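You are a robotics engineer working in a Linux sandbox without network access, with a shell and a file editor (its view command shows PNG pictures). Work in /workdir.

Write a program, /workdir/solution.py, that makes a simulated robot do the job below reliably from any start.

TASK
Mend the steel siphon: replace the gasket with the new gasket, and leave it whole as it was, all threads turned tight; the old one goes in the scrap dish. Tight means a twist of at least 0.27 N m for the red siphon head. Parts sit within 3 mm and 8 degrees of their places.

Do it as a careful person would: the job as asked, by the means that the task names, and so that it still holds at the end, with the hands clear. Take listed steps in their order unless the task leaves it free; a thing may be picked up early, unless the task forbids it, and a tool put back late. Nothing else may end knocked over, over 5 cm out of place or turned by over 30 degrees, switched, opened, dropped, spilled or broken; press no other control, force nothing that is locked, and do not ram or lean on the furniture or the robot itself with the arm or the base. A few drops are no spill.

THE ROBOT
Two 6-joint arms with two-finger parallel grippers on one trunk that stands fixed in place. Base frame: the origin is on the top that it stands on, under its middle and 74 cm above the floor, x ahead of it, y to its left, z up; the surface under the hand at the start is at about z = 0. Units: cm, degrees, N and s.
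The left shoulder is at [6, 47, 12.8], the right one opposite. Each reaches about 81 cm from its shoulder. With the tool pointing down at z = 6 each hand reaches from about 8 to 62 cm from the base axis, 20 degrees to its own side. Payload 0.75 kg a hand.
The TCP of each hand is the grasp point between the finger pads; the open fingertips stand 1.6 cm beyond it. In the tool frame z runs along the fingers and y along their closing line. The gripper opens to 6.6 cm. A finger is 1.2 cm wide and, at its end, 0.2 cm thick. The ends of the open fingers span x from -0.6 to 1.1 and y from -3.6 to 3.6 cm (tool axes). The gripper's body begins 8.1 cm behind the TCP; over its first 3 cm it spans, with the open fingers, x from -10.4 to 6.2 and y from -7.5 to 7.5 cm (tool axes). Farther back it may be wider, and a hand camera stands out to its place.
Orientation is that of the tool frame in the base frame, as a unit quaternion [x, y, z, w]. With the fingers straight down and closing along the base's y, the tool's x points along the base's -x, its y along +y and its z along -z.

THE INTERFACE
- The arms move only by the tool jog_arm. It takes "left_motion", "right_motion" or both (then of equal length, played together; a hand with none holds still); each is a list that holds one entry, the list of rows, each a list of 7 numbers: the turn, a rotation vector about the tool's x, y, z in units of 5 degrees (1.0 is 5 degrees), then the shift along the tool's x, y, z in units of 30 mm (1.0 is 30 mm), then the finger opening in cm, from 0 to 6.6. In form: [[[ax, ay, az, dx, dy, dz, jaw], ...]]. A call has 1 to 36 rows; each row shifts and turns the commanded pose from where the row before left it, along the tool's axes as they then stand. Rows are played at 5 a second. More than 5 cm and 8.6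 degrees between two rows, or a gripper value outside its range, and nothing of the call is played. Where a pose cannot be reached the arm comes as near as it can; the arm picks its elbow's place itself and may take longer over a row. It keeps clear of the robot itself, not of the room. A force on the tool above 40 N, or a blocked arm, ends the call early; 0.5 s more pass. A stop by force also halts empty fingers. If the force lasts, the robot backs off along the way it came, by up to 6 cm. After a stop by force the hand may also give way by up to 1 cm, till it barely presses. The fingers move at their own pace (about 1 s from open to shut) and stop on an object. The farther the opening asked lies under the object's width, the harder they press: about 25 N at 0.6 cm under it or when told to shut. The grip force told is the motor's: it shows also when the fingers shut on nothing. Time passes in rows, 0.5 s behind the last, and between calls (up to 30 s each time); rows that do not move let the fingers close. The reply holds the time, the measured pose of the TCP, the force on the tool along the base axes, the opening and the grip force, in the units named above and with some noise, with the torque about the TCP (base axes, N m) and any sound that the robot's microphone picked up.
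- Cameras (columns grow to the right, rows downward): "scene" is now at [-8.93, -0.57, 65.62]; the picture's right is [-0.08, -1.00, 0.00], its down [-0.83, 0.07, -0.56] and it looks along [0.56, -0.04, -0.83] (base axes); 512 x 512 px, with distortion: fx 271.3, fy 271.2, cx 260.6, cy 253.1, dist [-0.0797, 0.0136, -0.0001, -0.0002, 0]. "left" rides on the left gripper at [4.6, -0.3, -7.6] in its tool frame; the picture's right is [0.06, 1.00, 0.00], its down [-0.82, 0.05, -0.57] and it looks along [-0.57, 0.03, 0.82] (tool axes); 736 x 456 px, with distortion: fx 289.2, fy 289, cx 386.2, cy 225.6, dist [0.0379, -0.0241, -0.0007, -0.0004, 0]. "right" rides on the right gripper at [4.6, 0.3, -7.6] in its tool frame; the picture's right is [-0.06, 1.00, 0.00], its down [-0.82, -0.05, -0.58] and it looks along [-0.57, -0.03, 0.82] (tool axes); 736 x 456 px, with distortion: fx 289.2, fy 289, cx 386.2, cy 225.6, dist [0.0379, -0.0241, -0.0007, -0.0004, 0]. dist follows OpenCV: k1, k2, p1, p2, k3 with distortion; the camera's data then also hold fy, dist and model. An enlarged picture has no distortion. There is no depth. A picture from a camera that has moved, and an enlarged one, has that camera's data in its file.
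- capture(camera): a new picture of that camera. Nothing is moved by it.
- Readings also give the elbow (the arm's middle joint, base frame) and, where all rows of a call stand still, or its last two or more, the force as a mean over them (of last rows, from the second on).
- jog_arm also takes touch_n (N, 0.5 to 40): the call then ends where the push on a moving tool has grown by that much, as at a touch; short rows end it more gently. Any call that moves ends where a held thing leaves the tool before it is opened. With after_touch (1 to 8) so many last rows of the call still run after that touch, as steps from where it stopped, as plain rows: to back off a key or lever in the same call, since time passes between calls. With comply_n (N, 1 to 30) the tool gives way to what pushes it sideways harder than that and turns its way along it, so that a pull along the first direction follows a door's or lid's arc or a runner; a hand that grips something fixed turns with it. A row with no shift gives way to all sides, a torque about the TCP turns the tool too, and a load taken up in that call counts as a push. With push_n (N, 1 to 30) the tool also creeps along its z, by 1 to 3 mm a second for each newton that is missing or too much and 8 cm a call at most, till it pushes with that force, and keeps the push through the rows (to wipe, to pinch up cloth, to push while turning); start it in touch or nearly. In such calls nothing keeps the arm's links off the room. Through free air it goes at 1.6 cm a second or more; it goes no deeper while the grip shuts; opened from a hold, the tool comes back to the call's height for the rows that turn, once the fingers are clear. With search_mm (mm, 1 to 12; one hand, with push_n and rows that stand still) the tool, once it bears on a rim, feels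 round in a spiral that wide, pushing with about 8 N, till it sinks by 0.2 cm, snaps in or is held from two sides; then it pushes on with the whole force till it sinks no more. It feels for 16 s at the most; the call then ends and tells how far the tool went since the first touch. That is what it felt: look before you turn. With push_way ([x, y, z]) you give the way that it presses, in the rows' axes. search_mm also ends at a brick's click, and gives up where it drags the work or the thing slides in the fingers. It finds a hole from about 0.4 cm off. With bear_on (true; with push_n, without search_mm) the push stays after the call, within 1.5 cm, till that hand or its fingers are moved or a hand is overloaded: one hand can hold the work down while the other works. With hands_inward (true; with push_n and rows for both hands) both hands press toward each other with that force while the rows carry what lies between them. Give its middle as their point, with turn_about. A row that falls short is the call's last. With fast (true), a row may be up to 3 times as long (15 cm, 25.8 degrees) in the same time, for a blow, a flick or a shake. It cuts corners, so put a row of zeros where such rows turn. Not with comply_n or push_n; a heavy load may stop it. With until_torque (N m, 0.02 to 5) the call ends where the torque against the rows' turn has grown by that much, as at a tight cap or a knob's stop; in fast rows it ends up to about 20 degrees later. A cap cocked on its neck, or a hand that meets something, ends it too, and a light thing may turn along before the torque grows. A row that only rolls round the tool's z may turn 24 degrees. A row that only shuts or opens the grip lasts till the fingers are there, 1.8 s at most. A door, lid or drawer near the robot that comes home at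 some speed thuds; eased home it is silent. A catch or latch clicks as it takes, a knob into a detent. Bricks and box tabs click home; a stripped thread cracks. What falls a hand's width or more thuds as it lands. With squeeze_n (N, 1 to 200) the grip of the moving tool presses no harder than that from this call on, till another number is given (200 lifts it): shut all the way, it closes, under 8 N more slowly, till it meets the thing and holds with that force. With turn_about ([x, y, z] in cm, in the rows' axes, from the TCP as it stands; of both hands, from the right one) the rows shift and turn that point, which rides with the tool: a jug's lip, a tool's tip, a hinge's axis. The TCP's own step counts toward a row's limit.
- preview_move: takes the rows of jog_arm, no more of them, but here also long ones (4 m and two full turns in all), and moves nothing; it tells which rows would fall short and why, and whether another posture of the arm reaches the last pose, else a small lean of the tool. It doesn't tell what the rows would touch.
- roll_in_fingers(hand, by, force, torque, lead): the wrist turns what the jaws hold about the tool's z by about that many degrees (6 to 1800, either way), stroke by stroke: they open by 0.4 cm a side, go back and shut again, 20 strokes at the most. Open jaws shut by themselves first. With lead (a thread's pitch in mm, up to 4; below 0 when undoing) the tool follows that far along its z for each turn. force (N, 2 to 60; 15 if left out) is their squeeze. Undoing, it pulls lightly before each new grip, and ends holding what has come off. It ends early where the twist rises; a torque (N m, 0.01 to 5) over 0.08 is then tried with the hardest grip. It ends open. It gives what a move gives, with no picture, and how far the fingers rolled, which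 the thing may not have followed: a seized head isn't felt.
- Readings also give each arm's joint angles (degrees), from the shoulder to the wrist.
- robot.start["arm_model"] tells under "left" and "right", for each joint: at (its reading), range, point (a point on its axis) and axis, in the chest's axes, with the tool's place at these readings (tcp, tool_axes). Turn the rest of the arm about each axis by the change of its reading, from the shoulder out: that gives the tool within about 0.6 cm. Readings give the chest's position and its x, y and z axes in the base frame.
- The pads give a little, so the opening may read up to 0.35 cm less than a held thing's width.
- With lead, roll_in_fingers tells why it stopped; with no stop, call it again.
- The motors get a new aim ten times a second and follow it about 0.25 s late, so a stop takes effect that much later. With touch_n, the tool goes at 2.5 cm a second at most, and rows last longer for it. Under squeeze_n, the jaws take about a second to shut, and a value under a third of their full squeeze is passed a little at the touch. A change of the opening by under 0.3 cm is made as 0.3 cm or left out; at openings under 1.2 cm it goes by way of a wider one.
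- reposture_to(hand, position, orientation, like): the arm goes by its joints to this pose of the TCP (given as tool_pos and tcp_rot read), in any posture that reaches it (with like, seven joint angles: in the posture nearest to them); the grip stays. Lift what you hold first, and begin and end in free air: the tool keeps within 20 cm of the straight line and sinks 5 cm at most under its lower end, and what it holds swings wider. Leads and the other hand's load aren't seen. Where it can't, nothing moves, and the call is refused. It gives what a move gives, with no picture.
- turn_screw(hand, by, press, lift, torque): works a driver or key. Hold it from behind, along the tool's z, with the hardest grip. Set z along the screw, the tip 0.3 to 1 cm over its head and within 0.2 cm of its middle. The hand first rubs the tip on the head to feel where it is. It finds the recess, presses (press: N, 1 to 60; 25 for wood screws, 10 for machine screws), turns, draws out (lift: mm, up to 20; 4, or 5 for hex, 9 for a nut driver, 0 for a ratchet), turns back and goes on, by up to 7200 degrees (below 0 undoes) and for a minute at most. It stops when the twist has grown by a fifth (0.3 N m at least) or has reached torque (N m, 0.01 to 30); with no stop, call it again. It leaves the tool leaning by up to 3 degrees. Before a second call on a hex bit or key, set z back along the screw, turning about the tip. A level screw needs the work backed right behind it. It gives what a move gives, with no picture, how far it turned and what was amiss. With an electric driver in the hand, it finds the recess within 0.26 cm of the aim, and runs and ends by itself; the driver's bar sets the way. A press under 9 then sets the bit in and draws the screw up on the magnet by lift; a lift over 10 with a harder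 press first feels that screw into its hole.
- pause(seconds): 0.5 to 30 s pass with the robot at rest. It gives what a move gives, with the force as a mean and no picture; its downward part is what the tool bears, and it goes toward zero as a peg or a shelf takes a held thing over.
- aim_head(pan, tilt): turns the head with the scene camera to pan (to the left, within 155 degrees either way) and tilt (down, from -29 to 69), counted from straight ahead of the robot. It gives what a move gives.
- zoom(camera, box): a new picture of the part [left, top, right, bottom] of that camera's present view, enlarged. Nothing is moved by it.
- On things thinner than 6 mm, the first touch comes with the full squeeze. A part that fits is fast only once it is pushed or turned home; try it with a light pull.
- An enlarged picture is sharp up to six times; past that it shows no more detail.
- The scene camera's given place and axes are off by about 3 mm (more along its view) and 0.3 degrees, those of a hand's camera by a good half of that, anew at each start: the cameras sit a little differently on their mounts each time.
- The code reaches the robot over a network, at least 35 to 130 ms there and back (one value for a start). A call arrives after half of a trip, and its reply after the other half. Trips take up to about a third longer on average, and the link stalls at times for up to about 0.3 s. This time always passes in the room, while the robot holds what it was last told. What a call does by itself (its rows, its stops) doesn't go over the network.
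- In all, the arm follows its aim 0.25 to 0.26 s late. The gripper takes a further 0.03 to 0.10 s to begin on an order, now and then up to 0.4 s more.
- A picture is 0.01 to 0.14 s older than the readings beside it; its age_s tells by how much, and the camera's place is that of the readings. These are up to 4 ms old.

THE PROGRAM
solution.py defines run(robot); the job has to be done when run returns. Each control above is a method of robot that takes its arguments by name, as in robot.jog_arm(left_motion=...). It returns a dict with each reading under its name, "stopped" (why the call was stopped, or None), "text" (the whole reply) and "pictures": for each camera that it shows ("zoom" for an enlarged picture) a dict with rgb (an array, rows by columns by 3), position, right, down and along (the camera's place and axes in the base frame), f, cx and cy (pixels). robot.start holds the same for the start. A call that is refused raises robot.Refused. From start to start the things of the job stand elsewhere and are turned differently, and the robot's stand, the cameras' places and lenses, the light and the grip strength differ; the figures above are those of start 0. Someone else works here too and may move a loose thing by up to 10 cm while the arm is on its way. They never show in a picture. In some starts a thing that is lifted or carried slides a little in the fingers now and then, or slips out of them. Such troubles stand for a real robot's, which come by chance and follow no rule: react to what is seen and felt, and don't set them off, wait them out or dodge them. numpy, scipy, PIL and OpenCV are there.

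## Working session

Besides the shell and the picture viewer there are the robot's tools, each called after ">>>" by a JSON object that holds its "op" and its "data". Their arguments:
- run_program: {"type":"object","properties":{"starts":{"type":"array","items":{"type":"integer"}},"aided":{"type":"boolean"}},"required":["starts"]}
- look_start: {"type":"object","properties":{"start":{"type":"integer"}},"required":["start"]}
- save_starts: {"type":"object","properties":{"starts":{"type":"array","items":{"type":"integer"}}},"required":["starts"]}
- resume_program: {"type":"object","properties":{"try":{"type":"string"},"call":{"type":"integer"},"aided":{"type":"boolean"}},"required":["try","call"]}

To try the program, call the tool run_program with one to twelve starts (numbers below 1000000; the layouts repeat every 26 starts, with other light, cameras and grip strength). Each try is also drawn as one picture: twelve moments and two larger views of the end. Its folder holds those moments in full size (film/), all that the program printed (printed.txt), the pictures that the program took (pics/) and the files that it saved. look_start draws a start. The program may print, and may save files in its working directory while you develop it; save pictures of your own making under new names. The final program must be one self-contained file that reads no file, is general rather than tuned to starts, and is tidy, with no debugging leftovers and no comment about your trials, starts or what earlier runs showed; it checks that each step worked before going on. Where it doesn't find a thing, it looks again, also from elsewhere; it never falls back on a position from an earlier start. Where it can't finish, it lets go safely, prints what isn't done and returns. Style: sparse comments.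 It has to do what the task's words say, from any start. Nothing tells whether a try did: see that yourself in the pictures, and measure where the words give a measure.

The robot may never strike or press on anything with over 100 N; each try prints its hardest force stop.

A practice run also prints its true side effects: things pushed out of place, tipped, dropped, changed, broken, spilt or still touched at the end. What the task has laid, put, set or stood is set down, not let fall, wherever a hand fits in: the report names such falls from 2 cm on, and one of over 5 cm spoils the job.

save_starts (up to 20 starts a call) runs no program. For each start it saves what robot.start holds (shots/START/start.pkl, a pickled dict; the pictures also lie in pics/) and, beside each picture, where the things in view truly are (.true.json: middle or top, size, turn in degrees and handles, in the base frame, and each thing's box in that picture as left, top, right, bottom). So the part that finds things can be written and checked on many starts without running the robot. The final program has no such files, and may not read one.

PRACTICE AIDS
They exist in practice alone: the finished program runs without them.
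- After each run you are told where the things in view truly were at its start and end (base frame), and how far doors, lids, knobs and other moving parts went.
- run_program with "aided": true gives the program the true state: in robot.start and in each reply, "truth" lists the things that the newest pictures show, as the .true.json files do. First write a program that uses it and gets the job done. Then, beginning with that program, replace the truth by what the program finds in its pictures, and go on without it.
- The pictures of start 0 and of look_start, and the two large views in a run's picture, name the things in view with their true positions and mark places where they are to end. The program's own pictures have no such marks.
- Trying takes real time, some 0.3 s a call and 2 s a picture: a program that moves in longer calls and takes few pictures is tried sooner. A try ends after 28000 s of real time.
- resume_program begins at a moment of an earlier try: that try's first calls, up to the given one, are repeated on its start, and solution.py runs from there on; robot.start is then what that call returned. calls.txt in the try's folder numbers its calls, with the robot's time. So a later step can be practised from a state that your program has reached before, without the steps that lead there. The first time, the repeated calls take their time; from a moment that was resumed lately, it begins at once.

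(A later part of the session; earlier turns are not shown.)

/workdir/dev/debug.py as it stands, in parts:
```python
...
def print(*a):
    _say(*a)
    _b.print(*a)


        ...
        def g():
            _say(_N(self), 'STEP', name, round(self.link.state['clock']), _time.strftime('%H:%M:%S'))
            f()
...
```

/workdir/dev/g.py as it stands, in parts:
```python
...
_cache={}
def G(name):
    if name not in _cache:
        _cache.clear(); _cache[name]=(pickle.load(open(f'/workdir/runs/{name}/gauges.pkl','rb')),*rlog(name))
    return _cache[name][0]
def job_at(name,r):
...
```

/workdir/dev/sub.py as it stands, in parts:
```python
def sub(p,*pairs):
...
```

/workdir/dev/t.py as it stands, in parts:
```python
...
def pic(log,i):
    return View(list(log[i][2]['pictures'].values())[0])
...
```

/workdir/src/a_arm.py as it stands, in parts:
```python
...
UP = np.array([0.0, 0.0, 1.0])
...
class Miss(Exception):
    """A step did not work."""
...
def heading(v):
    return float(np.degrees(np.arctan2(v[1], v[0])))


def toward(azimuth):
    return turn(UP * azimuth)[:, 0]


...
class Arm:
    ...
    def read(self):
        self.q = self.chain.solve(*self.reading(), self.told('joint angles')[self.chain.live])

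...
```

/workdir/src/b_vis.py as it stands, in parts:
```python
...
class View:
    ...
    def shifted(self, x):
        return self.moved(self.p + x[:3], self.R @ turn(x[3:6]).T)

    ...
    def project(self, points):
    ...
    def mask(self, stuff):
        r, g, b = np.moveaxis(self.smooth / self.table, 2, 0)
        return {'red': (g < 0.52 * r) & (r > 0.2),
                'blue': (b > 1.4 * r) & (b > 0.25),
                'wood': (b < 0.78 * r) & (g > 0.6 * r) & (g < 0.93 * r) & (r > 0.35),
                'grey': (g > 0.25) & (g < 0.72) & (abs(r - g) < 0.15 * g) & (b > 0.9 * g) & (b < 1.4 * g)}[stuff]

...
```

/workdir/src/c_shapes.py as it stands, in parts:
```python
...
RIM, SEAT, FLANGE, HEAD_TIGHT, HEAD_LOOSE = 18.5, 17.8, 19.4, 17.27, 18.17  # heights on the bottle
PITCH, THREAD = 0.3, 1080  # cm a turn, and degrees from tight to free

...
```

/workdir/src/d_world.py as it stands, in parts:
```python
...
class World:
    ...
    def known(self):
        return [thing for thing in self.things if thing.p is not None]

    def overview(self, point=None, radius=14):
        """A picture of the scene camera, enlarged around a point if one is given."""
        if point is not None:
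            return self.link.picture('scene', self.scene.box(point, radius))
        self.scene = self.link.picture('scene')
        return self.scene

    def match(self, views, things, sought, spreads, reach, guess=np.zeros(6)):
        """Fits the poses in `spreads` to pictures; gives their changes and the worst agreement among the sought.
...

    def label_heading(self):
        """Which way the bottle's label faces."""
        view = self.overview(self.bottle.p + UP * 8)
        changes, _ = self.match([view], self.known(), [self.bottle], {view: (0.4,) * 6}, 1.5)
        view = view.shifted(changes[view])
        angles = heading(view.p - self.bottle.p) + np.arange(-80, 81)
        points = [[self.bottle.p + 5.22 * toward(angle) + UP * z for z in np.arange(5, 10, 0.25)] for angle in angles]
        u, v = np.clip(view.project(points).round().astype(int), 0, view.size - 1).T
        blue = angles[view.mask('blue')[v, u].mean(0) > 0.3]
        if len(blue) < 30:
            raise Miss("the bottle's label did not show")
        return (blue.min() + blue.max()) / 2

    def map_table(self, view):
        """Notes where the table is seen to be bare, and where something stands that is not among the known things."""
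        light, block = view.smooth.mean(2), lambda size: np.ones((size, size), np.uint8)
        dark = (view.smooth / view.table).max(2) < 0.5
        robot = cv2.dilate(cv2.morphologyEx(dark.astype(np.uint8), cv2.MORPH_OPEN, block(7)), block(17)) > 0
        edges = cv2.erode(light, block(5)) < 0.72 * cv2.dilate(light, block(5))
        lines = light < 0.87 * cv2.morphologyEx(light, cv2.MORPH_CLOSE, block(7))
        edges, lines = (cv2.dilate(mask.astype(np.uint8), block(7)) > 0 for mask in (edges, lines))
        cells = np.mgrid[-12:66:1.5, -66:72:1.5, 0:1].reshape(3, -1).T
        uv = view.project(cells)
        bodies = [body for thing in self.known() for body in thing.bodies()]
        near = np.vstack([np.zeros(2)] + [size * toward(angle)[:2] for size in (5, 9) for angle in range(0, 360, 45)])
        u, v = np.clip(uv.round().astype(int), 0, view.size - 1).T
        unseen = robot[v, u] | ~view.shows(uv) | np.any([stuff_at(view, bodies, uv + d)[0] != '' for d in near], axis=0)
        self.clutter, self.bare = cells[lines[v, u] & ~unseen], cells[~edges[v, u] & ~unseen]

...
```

View /workdir/pics/m.png

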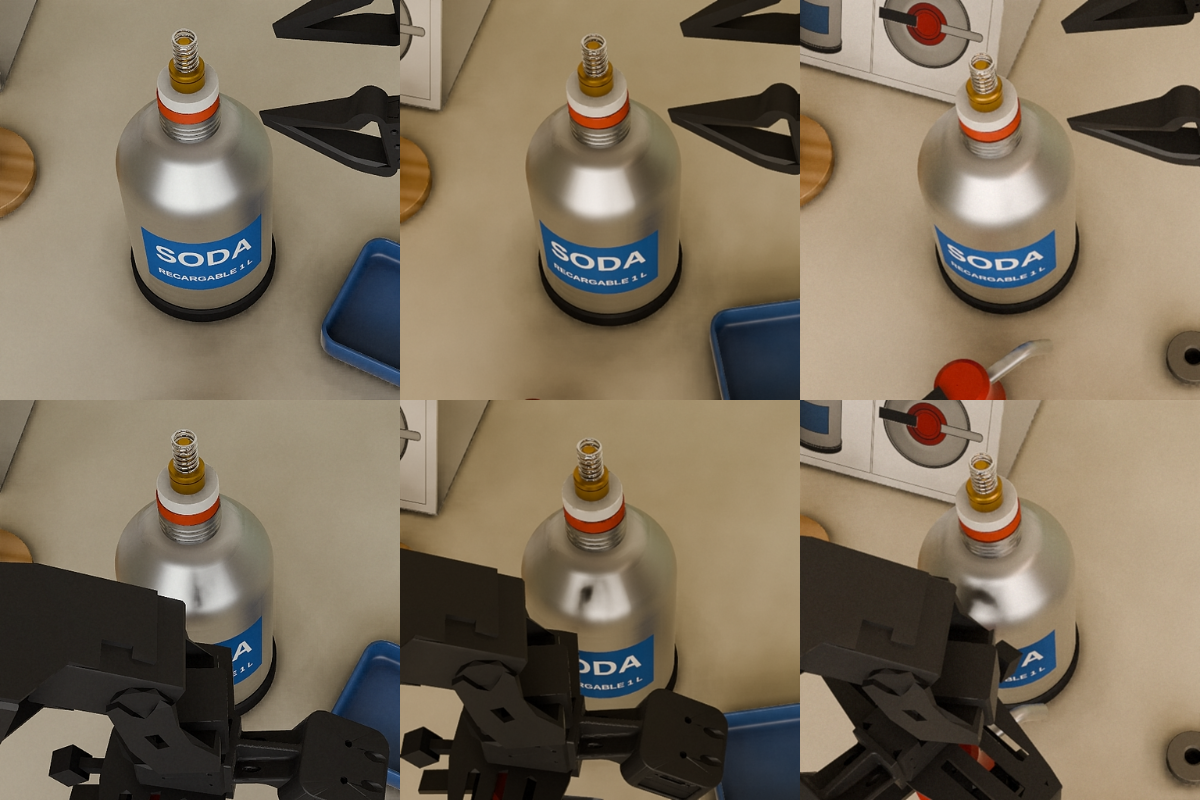

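```bash
cd /workdir; python3 - <<'EOF'
exec(open('dev/sub.py').read())
sub('src/b_vis.py',
 ("""'grey': (g > 0.25) & (g < 0.72) & (abs(r - g) < 0.15 * g) & (b > 0.9 * g) & (b < 1.4 * g)}[stuff]""",
  """'grey': (g > 0.22) & (g < 0.68) & (r > 0.98 * g) & (r < 1.25 * g) & (b > 0.68 * g) & (b < 1.02 * g),
                'black': np.maximum(r, b) < 0.33}[stuff]"""))
sub('src/d_world.py',
 (("    def label_heading(self):","    def map_table("),'''    def label_heading(self):
        """Which way the bottle's label faces; a hand may hide one end of it."""
        view = self.overview(self.bottle.p + UP * 8)
        changes, _ = self.match([view], self.known(), [self.bottle], {view: (0.4,) * 6}, 1.5)
        view = view.shifted(changes[view])
        angles = heading(view.p - self.bottle.p) + np.arange(-70, 71)
        points = [[self.bottle.p + 5.22 * toward(angle) + UP * z for z in np.arange(5, 10, 0.25)] for angle in angles]
        u, v = np.clip(view.project(points).round().astype(int), 0, view.size - 1).T
        blue, seen = view.mask('blue')[v, u].mean(0) > 0.25, view.mask('black')[v, u].mean(0) < 0.3
        middles = np.arange(angles[0] - 30, angles[-1] + 30)
        misfit = ((abs(angles - middles[:, None]) < LABEL / 2) != blue) @ seen.astype(int)
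        best = middles[misfit <= misfit.min() + 1]
        if (blue & seen).sum() < 20 or np.ptp(best) > 12:
            raise Miss("the bottle's label did not show")
        return best.mean()

    def bottle_lifted(self):
        view = self.overview(self.bottle.p + UP * 8)
        changes, _ = self.match([view], self.known(), [self.bottle], {self.bottle: (0.15, 0.15, 2, 0, 0, 0)}, 2.0)
        return changes[self.bottle][2]

'''))
sub('src/c_shapes.py',("PITCH, THREAD =","LABEL = 100  # degrees of the bottle's girth\nPITCH, THREAD ="))
EOF
cat > /tmp/t4.py <<'EOF'
exec(open('/workdir/dev/g.py').read())
for s in sys.argv[1:]:
    name=f'030_start{s}'; R=G(name); log=_cache[name][2]; out=[]; zs=[]; ws=[]
    for r in R:
        n=r['n']
        if r['things']['bottle'][1] is None: continue
        ks=[k for k in range(n,min(n+12,len(log))) if log[k][0]=='zoom' and log[k][1]['camera']=='scene']
        if 'head' in r['sought'] and len(r['views'])==1 and ks:
            k=ks[0]; j,_,_=job_at(name,r); 
            for t in j.things:
                if t.name in r.get('after',{}) and t.on is None: t.p=r['after'][t.name][0]
            for i in range(n,k):
                if not isinstance(log[i][2],str): j.link.state.update(log[i][2])
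            for a in j.arms: a.read()
            v=pic(log,k); j.overview=lambda *a,v=v: v
            try: out.append(f'{j.label_heading()%360:.0f}')
            except Miss: out.append('X')
            zs.append(f'{j.bottle_lifted():.1f}')
            if len(ws)<2:
                view=v; angles=heading(view.p-j.bottle.p)+np.arange(-80,81)
                u,w=np.clip(view.project([[j.bottle.p+5.22*toward(a)+UP*z for z in np.arange(5,10,.25)] for a in angles]).round().astype(int),0,view.size-1).T
                ws.append(int(np.ptp(angles[view.mask('blue')[w,u].mean(0)>0.25])))
                j.bottle.p=j.bottle.p-UP*2.5; ws.append(round(float(j.bottle_lifted()),1))
    print(s,ws,' '.join(out),'\n   z',' '.join(zs),flush=True)
EOF
export OMP_NUM_THREADS=1; (python3 /tmp/t4.py 3 10 11 5 > /tmp/o1.txt 2>&1 &); python3 /tmp/t4.py 9 18 20 21; sleep 5; cat /tmp/o1.txt
```

```text
9 [97, 1.9] 180 179 179 182 186 192 195 193 194 196 198 198 197 197 197 197 198 196 
   z -0.6 -0.9 -0.7 -0.7 -0.8 -0.7 -0.7 -0.7 -0.7 -0.7 -0.9 -0.7 -0.7 -0.8 -0.7 -0.8 -0.7 -0.9
18 [102, 2.2] 180 180 180 180 181 181 182 181 181 182 182 182 181 181 179 179 179 180 
   z -0.3 -0.7 -0.4 -0.4 -0.4 -0.4 -0.4 -0.3 -0.5 -0.4 -0.3 -0.4 -0.4 -0.3 -0.4 -0.4 -0.4 -0.4
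20 [111, 2.6] 179 178 178 179 179 180 178 180 180 208 208 208 207 209 208 207 206 206 
   z 0.1 0.1 0.2 0.3 0.2 0.3 0.2 0.3 0.1 0.0 0.2 0.3 0.3 0.2 0.3 0.3 0.3 0.2
21 [99, 2.0] 181 179 181 180 181 181 181 181 181 188 188 189 189 189 188 187 182 182 
   z -0.5 -0.6 -0.6 -0.5 -0.6 -0.5 -0.5 -0.5 -0.6 -0.7 -0.5 -0.5 -0.5 -0.5 -0.5 -0.5 -0.5 -0.7
3 [112, 2.5] 179 179 179 179 180 180 180 181 181 187 184 184 185 184 184 185 184 184 184 184 182 
   z 0.0 -0.0 0.0 0.1 0.0 0.1 0.0 0.1 -0.0 0.2 0.1 -0.1 0.1 0.1 0.1 0.1 0.1 0.1 -0.0 -0.0 0.1
10 [103, 2.1] 179 179 179 179 180 180 180 180 181 183 182 182 181 181 182 181 182 182 181 182 180 
   z -0.4 -0.8 -0.5 -0.5 -0.4 -0.4 -0.5 -0.4 -0.6 -0.3 -0.5 -0.4 -0.5 -0.5 -0.5 -0.6 -0.5 -0.6 -0.5 -0.6 -0.6
11 [111, 2.7] 175 175 179 178 179 179 179 180 185 197 196 196 196 196 195 195 195 193 194 193 192 
   z 0.2 -0.1 0.3 0.3 0.3 0.3 0.3 0.3 0.1 -0.1 0.3 0.3 0.2 0.2 0.2 0.2 0.2 0.2 0.2 0.2 0.2
5 [97, 2.0] 180 180 179 179 178 178 179 180 181 204 204 204 205 202 202 203 203 201 
   z -0.5 -0.6 -0.5 -0.5 -0.5 -0.5 -0.5 -0.5 -0.5 -0.2 -0.5 -0.4 -0.5 -0.5 -0.5 -0.5 -0.5 -0.5
```

```bash
cd /workdir && ls && wc -l src/*
```

```text
__pycache__
build.sh
dev
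last.sh
mk.sh
mont.py
pics
runs
shots
solution.py
src
start0
  386 src/a_arm.py
  350 src/b_vis.py
   86 src/c_shapes.py
  254 src/d_world.py
  505 src/e_job.py
 1581 total
```

```bash
cd /workdir && cat src/a_arm.py src/b_vis.py
```

```text
"""Replaces the gasket of a soda siphon.

The left hand unscrews the head and changes the gaskets while the right hand holds the dip tube with its valve and
spring. The motors' readings are some degrees off, so every grasp and fit is measured in pictures first.
"""
from contextlib import suppress
from copy import copy

import cv2
import numpy as np
from scipy.spatial import ConvexHull, KDTree
from scipy.spatial.transform import Rotation

UP = np.array([0.0, 0.0, 1.0])
FLAT = np.array([1.0, 1.0, 0.0])
EYE = np.eye(3)
OPEN = 6.6
STIFFNESS = np.array([0.75, 3.5, 3.0, 0.7, 0.65, 0.4])  # N m per degree of each joint
MISREADING = np.array([0.6, 0.7, 0.8, 2.0, 2.0, 3.0])  # degrees that each joint's reading may be off


class Miss(Exception):
    """A step did not work."""


def norm(v):
    return float(np.linalg.norm(v))


def unit(v):
    return np.asarray(v, float) / norm(v)


def wrap(angle, period=360):
    return (angle + period / 2) % period - period / 2


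def turn(degrees):
    return cv2.Rodrigues(np.radians(np.asarray(degrees, float)))[0]


def turn_of(R):
    return np.degrees(Rotation.from_matrix(R).as_rotvec())


def heading(v):
    return float(np.degrees(np.arctan2(v[1], v[0])))


def toward(azimuth):
    return turn(UP * azimuth)[:, 0]


def tool_axes(azimuth, pitch=90, roll=0):
    """Fingers toward `azimuth` and `pitch` below level; with no roll the camera is underneath or behind."""
    return turn(UP * azimuth) @ turn([0, 90 + pitch, 0]) @ turn(UP * roll)


class Chain:
    """The kinematics of an arm's six joints."""

    def __init__(self, model, chest):
        self.live = [i for i, axis in enumerate(model['axis']) if norm(axis) > 0.5]
        self.home, self.limits, points, axes = (np.array(model[k], float)[self.live] for k in ('at', 'range', 'point', 'axis'))
        self.points = points + chest
        self.axes = axes / np.linalg.norm(axes, axis=1, keepdims=True)
        self.tcp = np.array(model['tcp'], float) + chest
        self.R = Rotation.from_matrix(np.array(model['tool_axes'], float).T).as_matrix()
        self.shoulder = self.points[1]
        self.upper, self.fore = norm(self.points[2] - self.points[1]), norm(self.points[4] - self.points[2])
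        self.hand = norm(self.tcp - self.points[4])

    def links(self, q):
        """The tool's pose, and a point and the direction of each joint's axis."""
        R, t, points, axes = EYE, np.zeros(3), [], []
        for point, axis, angle in zip(self.points, self.axes, q - self.home):
            points.append(R @ point + t)
            axes.append(R @ axis)
            R = R @ turn(axis * angle)
            t = points[-1] - R @ point
        return R @ self.tcp + t, R @ self.R, np.array(points), np.array(axes)

    def pose(self, q):
        return self.links(q)[:2]

    def solve(self, p, R, q):
        q = np.array(q, float)
        for _ in range(60):
            at, axes_now, points, axes = self.links(q)
            error = np.r_[p - at, 20 * np.radians(turn_of(R @ axes_now.T))]
            if norm(error) < 0.005:
                break
            J = np.vstack([np.cross(axes, at - points).T, 20 * axes.T])
            step = np.degrees(np.linalg.solve(J.T @ J + 0.5 * np.eye(6), J.T @ error))
            q = np.clip(q + step * min(1.0, 20 / max(np.abs(step).max(), 1e-9)), *self.limits.T)
        return q

    def posture(self, p, R, wrist=(0, 70)):
        """Joint angles for a pose, with the forearm's roll and the wrist's bend near `wrist`; None if out of reach."""
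        q = np.array([heading(p - self.shoulder) * np.sign(self.axes[0, 2]), 0, 100, *wrist, 0])
        _, axes_now, _, axes = self.links(q)
        q[5] = np.clip(heading(axes_now.T @ R[:, 0]) * np.sign(axes[5] @ axes_now[:, 2]), -170, 170)
        q = self.solve(p, R, q)
        at, axes_now = self.pose(q)
        room = min((q - self.limits[:, 0]).min(), (self.limits[:, 1] - q).min())
        return q if norm(at - p) + norm(turn_of(R @ axes_now.T)) < 0.2 and room > 5 else None


class Link:
    """Calls the robot and keeps its newest readings."""

    def __init__(self, robot):
        self.robot, self.state = robot, dict(robot.start)
        self.arms = [Arm(self, side) for side in ('left', 'right')]

    def call(self, control, **arguments):
        try:
            reply = getattr(self.robot, control)(**arguments)
        except self.robot.Refused as refusal:
            raise Miss(f'{control} was refused: {refusal}') from refusal
        self.state.update(reply)
        for arm in self.arms:
            if f'{arm.side}_tool_pos' in reply:
                arm.read()
        return reply

    def picture(self, camera, box=None):
        if box is None:
            return View(self.call('capture', camera=camera)['pictures'][camera])
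        return View(self.call('zoom', camera=camera, box=box)['pictures']['zoom'])


class Arm:
    """Moves one arm in true poses, making up for reading errors, sag and joint friction."""

    def __init__(self, link, side):
        self.link, self.side = link, side
        self.chain = Chain(link.state['arm_model'][side], np.array(link.state['chest position'], float))
        self.offsets, self.load, self.way, self.trim = np.zeros((4, 6))
        self.jaw = OPEN
        self.held, self.gauged_at = None, None
        self.read()
        self.command, self.aim = self.reading(), self.q
        self.mount = self.camera = View(link.state['pictures'][side]).seen_from(*self.command)

    def told(self, name):
        return np.array(self.link.state[f'{self.side}_{name}'], float)

    def reading(self):
        return self.told('tool_pos'), Rotation.from_quat(self.told('tcp_rot')).as_matrix()

    def read(self):
        self.q = self.chain.solve(*self.reading(), self.told('joint angles')[self.chain.live])

    @property
    def gap(self):
        return float(self.told('finger_gap'))

    @property
    def at(self):
        return self.pose(self.q)[0]

    @property
    def goal(self):
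        return self.pose(self.aim)

    def pose(self, q):
        return self.chain.pose(q + self.offsets)

    def frame(self, changes=()):
        return self.pose(self.q + (changes[self] if self in changes else 0))

    def adopt(self, change):
        self.offsets, self.gauged_at = self.offsets + change, self.q

    def doubt(self):
        """How far the offsets may be off; that grows with the way from where they were last measured."""
        if self.gauged_at is None:
            return MISREADING
        return MISREADING * min(0.15 + np.abs(self.q - self.gauged_at)[:5].max() / 100, 0.6)

    def bodies(self, q, gap):
        """The gripper and the links as they stand at the true joint angles q."""
        p, R, points, _ = self.chain.links(q)
        hand = fingers(gap, FINGER_BULK) + [(block, np.zeros(3), EYE) for block in GRIPPER]
        links = []
        for start, end in ((points[1], points[2]), (points[2], points[4])):
            along, across = unit(end - start), unit(np.cross(end - start, UP + 1e-6))
            links.append((LINK, start, np.column_stack([across, np.cross(along, across), along])))
        return [(shape, p + R @ place, R @ axes) for shape, place, axes in hand] + links[::-1]

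    def azimuth(self, p):
        return heading(p - self.chain.shoulder)

    def leaned(self, p, R):
        """R, leaning outward just enough for the arm to reach p."""
        chain = self.chain
        axis = unit(np.cross(p - chain.shoulder, UP))
        for angle in np.arange(0, 45, 0.5):
            tilted = turn(axis * angle) @ R
            if norm(p - chain.hand * tilted[:, 2] - chain.shoulder) < chain.upper + chain.fore - 1.2:
                break
        return tilted

    def raised(self, q, height):
        """The true joint angles that hold the tool at least that high over where q has it."""
        p, R = self.chain.pose(q)
        p = p + UP * max(height - p[2], 0)
        return self.chain.solve(p, self.leaned(p, R), q)

    def backed(self, q, distance):
        p, R = self.chain.pose(q)
        p = p - distance * R[:, 2]
        return self.chain.solve(p, self.leaned(p, R), q)

    def carrying(self, p, yaw):
        """The tool's pose that has the held thing upright at p, or as nearly upright as the arm's reach allows."""
        R = turn(UP * yaw) @ self.held.R.T
        R = self.leaned(p - R @ self.held.p, R)
        return p - R @ self.held.p, R

    def lead(self, q):
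        """How far the command has to lie beyond q."""
        p, _, points, axes = self.chain.links(q)
        sag = np.zeros(6)
        sag[1:3] = 0.0205 * np.cross(0.75 * points[4] + 0.25 * p - points[1:3], UP) @ axes[1]
        sag[3:5] = 0.011 * axes[3:5] @ np.cross(p - points[4], UP)
        friction = np.array([0.2, 0.15 + 0.5 * abs(sag[1]), 0.4, 0.2, 0.07, 0.12])
        return sag + friction * self.way + self.trim + self.load

    def play(self, poses, **options):
        rows = []
        for p, R in poses:
            p0, R0 = self.command
            w = turn_of(R0.T @ R)
            n = int(max(norm(p - p0) / 4.5, norm(w) / 8.2)) + 1
            for k in range(n):
                shift = (p - p0) @ R0 @ turn(w * k / n)
                rows.append([*map(float, w / n / 5), *map(float, shift / n / 3), float(self.jaw)])
            self.command = p, R
        for k in range(0, len(rows), 36):
            reply = self.link.call('jog_arm', **{f'{self.side}_motion': [rows[k:k + 36]]}, **options)
            trouble = reply['stopped'] or ('out of reach' in reply['text'] and 'it could not reach its aim')
            if trouble:
                self.aim, self.command = self.q, self.reading()
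                self.load[:] = 0
            if self.held and self.gap < self.held.width - 1.2:
                lost, self.held = self.held, None
                lost.on = lost.p = None
                raise Miss(f'the {lost.name} slipped out of the {self.side} hand')
            if trouble:
                raise Miss(f'the {self.side} arm stopped: {trouble}')

    def follow(self, path, start=None):
        last, poses = self.aim if start is None else start, []
        for q in path:
            self.way = np.clip(self.way + (q - last) / 0.06, -1, 1)
            poses.append(self.chain.pose(q + self.lead(q)))
            last = q
        self.aim = last
        self.play(poses)

    @staticmethod
    def eased(seconds):
        u = np.linspace(0, 1, int(seconds * 6.25) + 2)[1:]
        return u - 0.25 * np.sin(2 * np.pi * u) / (2 * np.pi)

    def line(self, p, R=None, speed=10.0, rest=0):
        p0, R0 = self.goal
        w = np.zeros(3) if R is None else turn_of(R @ R0.T)
        q, path = self.aim + self.offsets, []
        for s in self.eased(max(norm(p - p0) / speed, norm(w) / 35)):
            q = self.chain.solve(p0 + s * (p - p0), turn(s * w) @ R0, q)
            path.append(q - self.offsets)
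        self.follow(path + path[-1:] * rest)

    def back(self, distance, speed=8.0):
        self.line(*self.chain.pose(self.backed(self.aim + self.offsets, distance)), speed=speed)

    def step(self, shift, speed=10.0, rest=0):
        self.line(self.goal[0] + shift, speed=speed, rest=rest)

    def swing(self, q, speed=35.0):
        """Goes by the joints to the readings q."""
        self.follow([self.aim + s * (q - self.aim) for s in self.eased(np.abs(q - self.aim).max() / speed)])

    def rolled(self, degrees):
        """The aim with the last joint turned, anticlockwise as seen from behind the tool."""
        _, R, _, axes = self.chain.links(self.aim)
        return self.aim - np.eye(6)[5] * degrees * np.sign(axes[5] @ R[:, 2])

    def roll(self, degrees):
        self.swing(self.rolled(degrees), speed=48)

    def wiggle(self, degrees):
        self.follow([self.rolled(degrees * share) for share in (0.5, 1, 1, 0.5, 0, -0.5, -1, -1, -0.5, 0)])

    def twist(self):
        """The torque that resists a clockwise roll."""
        return -float(self.told('moment') @ self.reading()[1][:, 2])

    def settle(self, tolerance=0.05):
        p, R = self.goal
        for corrections in range(4):
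            q = self.q
            at, axes = self.pose(q)
            if norm(p - at) > (1.2 if corrections else 2.5):
                self.aim = q
                self.back(4)
                raise Miss(f'the {self.side} hand is held up')
            if norm(p - at) < tolerance and norm(turn_of(R @ axes.T)) < 8 * tolerance:
                break
            error = self.aim - q
            short = (np.abs(self.way) > 0.9) & (error * self.way > 0)
            self.trim = np.clip(0.9 * self.trim + 0.3 * error * short, -1, 1)
            self.follow([self.aim], start=q)

    def reposture(self, q):
        """Goes to the readings q in one move of the robot's own, which also sets its commanded pose anew."""
        self.way, self.trim, self.load = np.zeros((3, 6))
        p, R = self.chain.pose(q + self.lead(q))
        like = np.zeros(7)
        like[self.chain.live] = q
        self.link.call('reposture_to', hand=self.side, position=p.tolist(),
                       orientation=Rotation.from_matrix(R).as_quat().tolist(), like=like.tolist())
        self.command, self.aim = (p, R), q
        if np.abs(self.q - q).max() > 15:
            self.aim = self.q
            raise Miss(f'the {self.side} arm did not reach its posture')

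    def grip(self, jaw, squeeze=200):
        self.jaw = jaw
        self.play([self.command] * 2, squeeze_n=squeeze)

    def hold(self, thing):
        """Notes that a thing is now between the fingers, which have centred it."""
        (p, R), (origin, axes) = thing.frame(), self.frame()
        if thing.round:
            R = turn(UP * (heading(axes[:, 1]) - 90))
        thing.on, thing.p, thing.R = self, (p - origin) @ axes * [1, 0, 1], axes.T @ R
        self.held = thing

    def release(self, jaw=OPEN):
        self.held = None
        self.grip(jaw)

    def press(self, newtons):
        """Leans on the joints so that the tool pushes down with that force where it stands."""
        p, _, points, axes = self.chain.links(self.aim)
        self.load = np.cross(axes, p - points) @ (-UP * newtons) / 100 / STIFFNESS
        self.follow([self.aim] * 2)

    def lag(self):
        return self.at[2] - self.goal[0][2]

    def lower(self, most):
        """Sinks in small steps until the tool is held up; tells whether it was, within `most`."""
        least = np.inf
        for _ in range(int(most / 0.2) + 3):
            self.step(-0.2 * UP, speed=2)
            least = min(least, self.lag(), 0.15)
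            if self.lag() > least + 0.35:
                self.step(UP * (self.lag() - 0.1), speed=2)
                return True
        return False

    def look(self, box=None):
        """A picture of the hand's camera, placed in the tool's frame."""
        taken = self.link.picture(self.side, box)
        R = taken.R.T @ self.mount.R
        self.q = self.chain.solve(taken.p - R @ self.mount.p, R, self.q)
        view = taken.moved(self.camera.p, self.camera.R)
< truncated lines 373-445 >
...lf = self.size * np.clip(radius * self.f[1] / norm(point - self.p) / self.size[1], 1 / 12, 0.5)
        middle = np.clip(self.project(point), half, self.size - half)
        return [int(round(c)) for c in (*(middle - half), *(middle + half))]

    def channel(self, stuff):
        if stuff not in self.channels:
            self.channels[stuff] = self.smooth @ np.array(TINTS[stuff], np.float32) / self.level
        return self.channels[stuff]

    def sample(self, stuff, uv):
        flat = np.asarray(uv, np.float32).reshape(-1, uv.shape[-2], 2)
        values = cv2.remap(self.channel(stuff), flat[..., 0], flat[..., 1], cv2.INTER_LINEAR, borderMode=cv2.BORDER_REPLICATE)
        return values.reshape(uv.shape[:-1])

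    def shows(self, uv):
        """Which pixels lie in the picture and are not covered by the camera's own fingers."""
        inside = np.all((uv >= 3) & (uv <= self.size - 4), axis=-1)
        if self.cover and inside.any():
            inside[inside] = stuff_at(*self.cover, uv[inside])[0] == ''
        return inside

    def mask(self, stuff):
        r, g, b = np.moveaxis(self.smooth / self.table, 2, 0)
        return {'red': (g < 0.52 * r) & (r > 0.2),
                'blue': (b > 1.4 * r) & (b > 0.25),
                'wood': (b < 0.78 * r) & (g > 0.6 * r) & (g < 0.93 * r) & (r > 0.35),
                'grey': (g > 0.22) & (g < 0.68) & (r > 0.98 * g) & (r < 1.25 * g) & (b > 0.68 * g) & (b < 1.02 * g),
                'black': np.maximum(r, b) < 0.33}[stuff]

    def blobs(self, stuff, height, least, most):
        """The middles of the patches of a colour whose area (in square cm) fits a thing at that height."""
        mask = self.mask(stuff).astype(np.uint8)
        for operation in (cv2.MORPH_CLOSE, cv2.MORPH_OPEN):
            mask = cv2.morphologyEx(mask, operation, np.ones((3, 3), np.uint8))
        _, _, stats, middles = cv2.connectedComponentsWithStats(mask)
        found = []
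        for pixels, d in zip(stats[1:, 4], self.rays(middles)[1:]):
            far = (height - self.p[2]) / min(d[2], -1e-6)
            if 0 < far < 130 and least < pixels * (d @ self.R[2]) ** 3 * far ** 2 / self.f.prod() < most:
                found.append(self.p + far * d)
        return found


class Lathe:
    """A turned shape: (radius, height, material of the piece that starts there), bottom to top."""

    def __init__(self, *profile):
        self.rz = np.array([p[:2] for p in profile], float)
        self.stuff = [p[2] for p in profile[:-1]]
        self.middle = UP * self.rz[:, 1].mean()

    def points(self, s):
        i = s[:, 0].astype(int)
        r, z = (self.rz[i] + s[:, 1:2] * (self.rz[i + 1] - self.rz[i])).T
        return np.column_stack([r * np.cos(s[:, 2]), r * np.sin(s[:, 2]), z])

    def surface(self):
        return self.points(np.array([(i, t, a) for i, (start, end) in enumerate(zip(self.rz, self.rz[1:]))
                                     for t in np.arange(0, 1, 2 / norm(end - start))
                                     for a in np.arange(0, 6.2, 1.5 / max(start[0], end[0], 1))]))

    def borders(self, eye, step):
        """Places (piece, fraction, angle) on rims and flanks, and a neighbour of each along its line."""
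        places, beside = [], []
        distance, bearing = max(np.hypot(*eye[:2]), 1e-6), np.arctan2(eye[1], eye[0])
        for i, ((r0, z0), (r1, z1)) in enumerate(zip(self.rz, self.rz[1:])):
            if r0 > 0:
                a = np.linspace(0, 2 * np.pi, int(np.clip(2 * np.pi * r0 / step, 16, 90)), endpoint=False)
                places.append(np.column_stack([0 * a + i, 0 * a, a]))
                beside.append(places[-1] + [0, 0, 0.01])
            cosine = (r0 - (r1 - r0) / (z1 - z0) * (z0 - eye[2])) / distance if z1 != z0 else 1
            if abs(cosine) < 1:
                n = int(np.clip(np.hypot(r1 - r0, z1 - z0) / step, 1, 40))
                t = (np.arange(n) + 0.5) / n
                for side in (-1, 1):
                    places.append(np.column_stack([0 * t + i, t, 0 * t + bearing + side * np.arccos(cosine)]))
                    beside.append(places[-1] + [0, 0.01, 0])
        return np.vstack(places), np.vstack(beside)

    def cast(self, o, d):
        """The distance to the first hit of each ray, and the piece that it hits."""
        best, piece = np.full(len(d), np.inf), np.zeros(len(d), int)
        with np.errstate(all='ignore'):
            for i, ((r0, z0), (r1, z1)) in enumerate(zip(self.rz, self.rz[1:])):
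                if z1 == z0:
                    t = (z0 - o[2]) / d[:, 2]
                    r = np.hypot(o[0] + t * d[:, 0], o[1] + t * d[:, 1])
                    hits = [(t, (r - r0) * (r - r1) <= 0)]
                else:
                    k = (r1 - r0) / (z1 - z0)
                    r = r0 + k * (o[2] - z0)
                    a = d[:, 0] ** 2 + d[:, 1] ** 2 - (k * d[:, 2]) ** 2
                    b = d[:, :2] @ o[:2] - k * r * d[:, 2]
                    root = np.sqrt(b * b - a * (o[:2] @ o[:2] - r * r))
                    hits = [(t, (o[2] + t * d[:, 2] - z0) * (o[2] + t * d[:, 2] - z1) <= 0)
                            for t in ((-b - root) / a, (-b + root) / a)]
                for t, within in hits:
                    nearer = within & (t > 0) & (t < best)
                    best[nearer], piece[nearer] = t[nearer], i
        return best, piece


class Hull:
    """A convex shape of one material around the corners of some blocks (xs, ys, zs)."""

    def __init__(self, stuff, *blocks, hollow=False):
        self.hollow = hollow
        self.corners = np.array([(x, y, z) for xs, ys, zs in blocks for x in xs for y in ys for z in zs], float)
        self.stuff, self.hull, self.middle = [stuff], ConvexHull(self.corners), self.corners.mean(0)

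    def points(self, s):
        a, b = self.corners[s[:, 0].astype(int)], self.corners[s[:, 2].astype(int)]
        return a + s[:, 1:2] * (b - a)

    def edges(self, between, step):
        """Places (corner, fraction, corner) along the edges between a face and those of its neighbours that are marked."""
        places = []
        for i, k in zip(*np.nonzero(between)):
            a, b = np.delete(self.hull.simplices[i], k)
            n = int(np.clip(norm(self.corners[a] - self.corners[b]) / step, 1, 20))
            places += [(a, t, b) for t in (np.arange(n) + 0.5) / n]
        return np.array(places).reshape(-1, 3)

    def surface(self):
        normals = self.hull.equations[:, :3] @ [1, 2.3, 4.9]
        return np.vstack([self.corners, self.points(self.edges(normals[:, None] > normals[self.hull.neighbors] + 1e-6, 1.5))])

    def distance(self, points):
        """At most the distance from the nearest of the points."""
        return (points @ self.hull.equations[:, :3].T + self.hull.equations[:, 3]).max(1).min()

    def borders(self, eye, step):
        """Places on the silhouette, and a neighbour of each along its line."""
        facing = self.hull.equations @ np.append(eye, 1) > 0
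        places = self.edges(facing[:, None] & ~facing[self.hull.neighbors], step)
        return places, places + [0, 0.01, 0]

    def cast(self, o, d):
        slope = d @ self.hull.equations[:, :3].T
        with np.errstate(all='ignore'):
            t = -(self.hull.equations @ np.append(o, 1)) / slope
        near, far = np.where(slope < 0, t, -np.inf).max(1), np.where(slope >= 0, t, np.inf).min(1)
        return np.where((near > 0) & (near <= far), far if self.hollow else near, np.inf), np.zeros(len(d), int)


def stuff_at(view, bodies, uv):
    """The material that each pixel should show, and how far off it is. A body is (shape, place, axes)."""
    d = view.rays(uv)
    stuff, best = np.full(len(d), '', object), np.full(len(d), np.inf)
    for shape, p, axes in bodies:
        back = np.linalg.inv(axes)
        t, piece = shape.cast(back @ (view.p - p), d @ back.T)
        nearer = t < best
        stuff[nearer], best[nearer] = np.array(shape.stuff, object)[piece[nearer]], t[nearer]
    return stuff, best


class Outline:
    """The borders between materials that a view should show of some bodies, and where it does show them."""

    def __init__(self, view, bodies):
        found = []
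        for k, (shape, p, axes) in enumerate(bodies):
            if set(shape.stuff) == {'vague'}:
                continue
            eye = np.linalg.solve(axes, view.p - p)
            places, beside = shape.borders(eye, 7 * norm(eye - shape.middle) / view.f[0])
            local = shape.points(places)
            world = local @ axes.T + p
            uv = view.project(world)
            keep = view.shows(uv) & ((world - view.p) @ view.R[2] > 1)
            if not keep.any():
                continue
            local, world, uv = local[keep], world[keep], uv[keep]
            n = (view.project(shape.points(beside[keep]) @ axes.T + p) - uv)[:, ::-1] * [1, -1]
            n /= np.linalg.norm(n, axis=1, keepdims=True) + 1e-12
            (a, far_a), (b, far_b) = stuff_at(view, bodies, uv - 0.25 * n), stuff_at(view, bodies, uv + 0.25 * n)
            in_front = np.minimum(far_a, far_b) > np.linalg.norm(world - view.p, axis=1) - 0.6
            for i in np.nonzero((a != b) & (a != 'vague') & (b != 'vague') & in_front)[0]:
                stuff = next((s for s in TINTS if s in (a[i], b[i])), None)
                if stuff:
                    found.append((k, local[i], uv[i], n[i] if a[i] == stuff else -n[i], stuff, '' in (a[i], b[i])))
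        nothing = np.zeros(0, int), np.zeros((0, 3)), np.zeros((0, 2)), np.zeros((0, 2)), (), ()
        self.body, self.local, self.uv, self.normal, self.stuff, self.outer = map(np.array, zip(*found) if found else nothing)
        self.view, self.wanted = view, self.body

    def keep(self, which):
        for name in ('body', 'local', 'uv', 'normal', 'stuff', 'outer'):
            setattr(self, name, getattr(self, name)[which])
        return self

    def brightness(self, uv):
        """Samples each border's own channel at its row of pixels."""
        values = np.zeros(uv.shape[:2])
        for stuff in set(self.stuff):
            values[self.stuff == stuff] = self.view.sample(stuff, uv[self.stuff == stuff])
        return values

    def contrast(self, inside, outside):
        """Grey may be lighter than what lies behind it, or darker."""
        return np.where((self.stuff == 'grey')[:, None], abs(inside - outside), inside - outside)

    def best_shift(self, reach):
        """The shift in the picture that lays the whole outline on the strongest edges, and their strength."""
        step = max(reach / 20, 1.0)
        shifts = np.mgrid[-20:21, -20:21].reshape(2, -1).T * step
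        uv, across = self.uv[:, None] + shifts, (1.5 + step) * self.normal[:, None]
        drop = np.clip(self.contrast(self.brightness(uv - across), self.brightness(uv + across)), -0.1, 0.3).mean(0)
        best = np.argmax(drop * (1 - 0.15 * (shifts ** 2).sum(1) / (20 * step) ** 2))
        return shifts[best], drop[best]

    def seek(self, reach):
        """Moves each border to the nearest strong edge across it, and drops those that have none."""
        if not len(self.body):
            return self
        t = np.arange(-reach - 2, reach + 2.01, 0.5)
        lines = self.uv[:, None] + t[:, None] * self.normal[:, None]
        along = self.normal[:, None, ::-1] * [1, -1]
        level = sum(self.brightness(lines + k * along) for k in (-1.5, 0, 1.5)) / 3
        drop, t = self.contrast(level[:, :-4], level[:, 4:]), t[3:-3]
        peak = (drop[:, 1:-1] >= drop[:, :-2]) & (drop[:, 1:-1] >= drop[:, 2:])
        j = np.argmax(np.where(peak, np.minimum(drop[:, 1:-1], 0.3), 0) * np.exp(-0.5 * (t / reach) ** 2), axis=1)
        i = np.arange(len(j))
        before, top, after = drop[i, j], drop[i, j + 1], drop[i, j + 2]
        fine = 0.25 * np.clip((before - after) / np.minimum(before - 2 * top + after, -1e-6), -1, 1)
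        self.uv = self.uv + self.normal * (t[j] + fine)[:, None]
        behind_robot = self.outer & ~np.isin(self.stuff, ('black', 'grey')) & (self.view.sample('light', self.uv + 2.5 * self.normal) < 0.25)
        self.wanted = self.body[~behind_robot]
        return self.keep((top > 0.06) & peak[i, j] & ~behind_robot & self.view.shows(self.uv))

    def world(self, bodies):
        points = np.zeros_like(self.local)
        for k, (_, p, axes) in enumerate(bodies):
            points[self.body == k] = self.local[self.body == k] @ axes.T + p
        return points

    def errors(self, view, bodies):
        return ((view.project(self.world(bodies)) - self.uv) * self.normal).sum(1)


def likeliest(errors, x, spread, noise, outlier):
    """Robust least squares; `spread` is how far each number is expected to lie from zero."""
    free = np.nonzero(spread)[0]
    x = x.copy()
    for _ in range(3):
        r = errors(x)
        J = np.column_stack([(errors(x + d) - r) / 1e-3 for d in 1e-3 * np.diag(spread)[free]])
        w = 1 / (noise ** 2 * (1 + (r / outlier) ** 2))
        x[free] -= spread[free] * np.linalg.solve(J.T @ (w[:, None] * J) + np.eye(len(free)), J.T @ (w * r) + x[free] / spread[free])
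    return x


def rough_fit(model, spread, groups, reach):
    """A first x, from sliding each group of bodies over each picture by up to `reach` cm."""
    x, marks = np.zeros(len(spread)), []
    for k, (view, bodies) in enumerate(model(x)):
        whole = Outline(view, bodies)
        for group in groups:
            outline = copy(whole).keep(np.isin(whole.body, group))
            if len(outline.uv) >= 8:
                middle = outline.world(bodies).mean(0)
                shift, strength = outline.best_shift(reach * view.f[0] / norm(middle - view.p))
                if strength > 0.08:
                    marks.append((k, outline, view.project(middle) + shift))

    def errors(x):
        scenes = model(x)
        return np.concatenate([scenes[k][0].project(o.world(scenes[k][1]).mean(0)) - uv for k, o, uv in marks])

    for outlier in (30, 10, 4) if marks else ():
        x = likeliest(errors, x, spread, 2.0, outlier)
    return x


def fit(model, spread, reaches=(12, 8, 5, 3), x=None):
    """Fits x so that the outlines of model(x) = [(view, bodies), ...] lie on the pictures' edges.

    Gives x and, for each body, how many places of its outline agree and how many were looked for.
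    """
    spread = np.asarray(spread, float)
    x = np.zeros(len(spread)) if x is None else x
    outlines = []

    def errors(x):
        return np.concatenate([o.errors(*scene) for o, scene in zip(outlines, model(x))])

    for reach in reaches:
        outlines = [Outline(*scene).seek(reach) for scene in model(x)]
        x = likeliest(errors, x, spread, max(0.9, reach / 4), max(0.6, reach / 5))
    agreeing = np.concatenate([o.body for o in outlines])[np.abs(errors(x)) < 1.5]
    wanted, count = np.concatenate([o.wanted for o in outlines]), max(len(bodies) for _, bodies in model(x))
    return x, np.bincount(agreeing, minlength=count), np.bincount(wanted, minlength=count)
```

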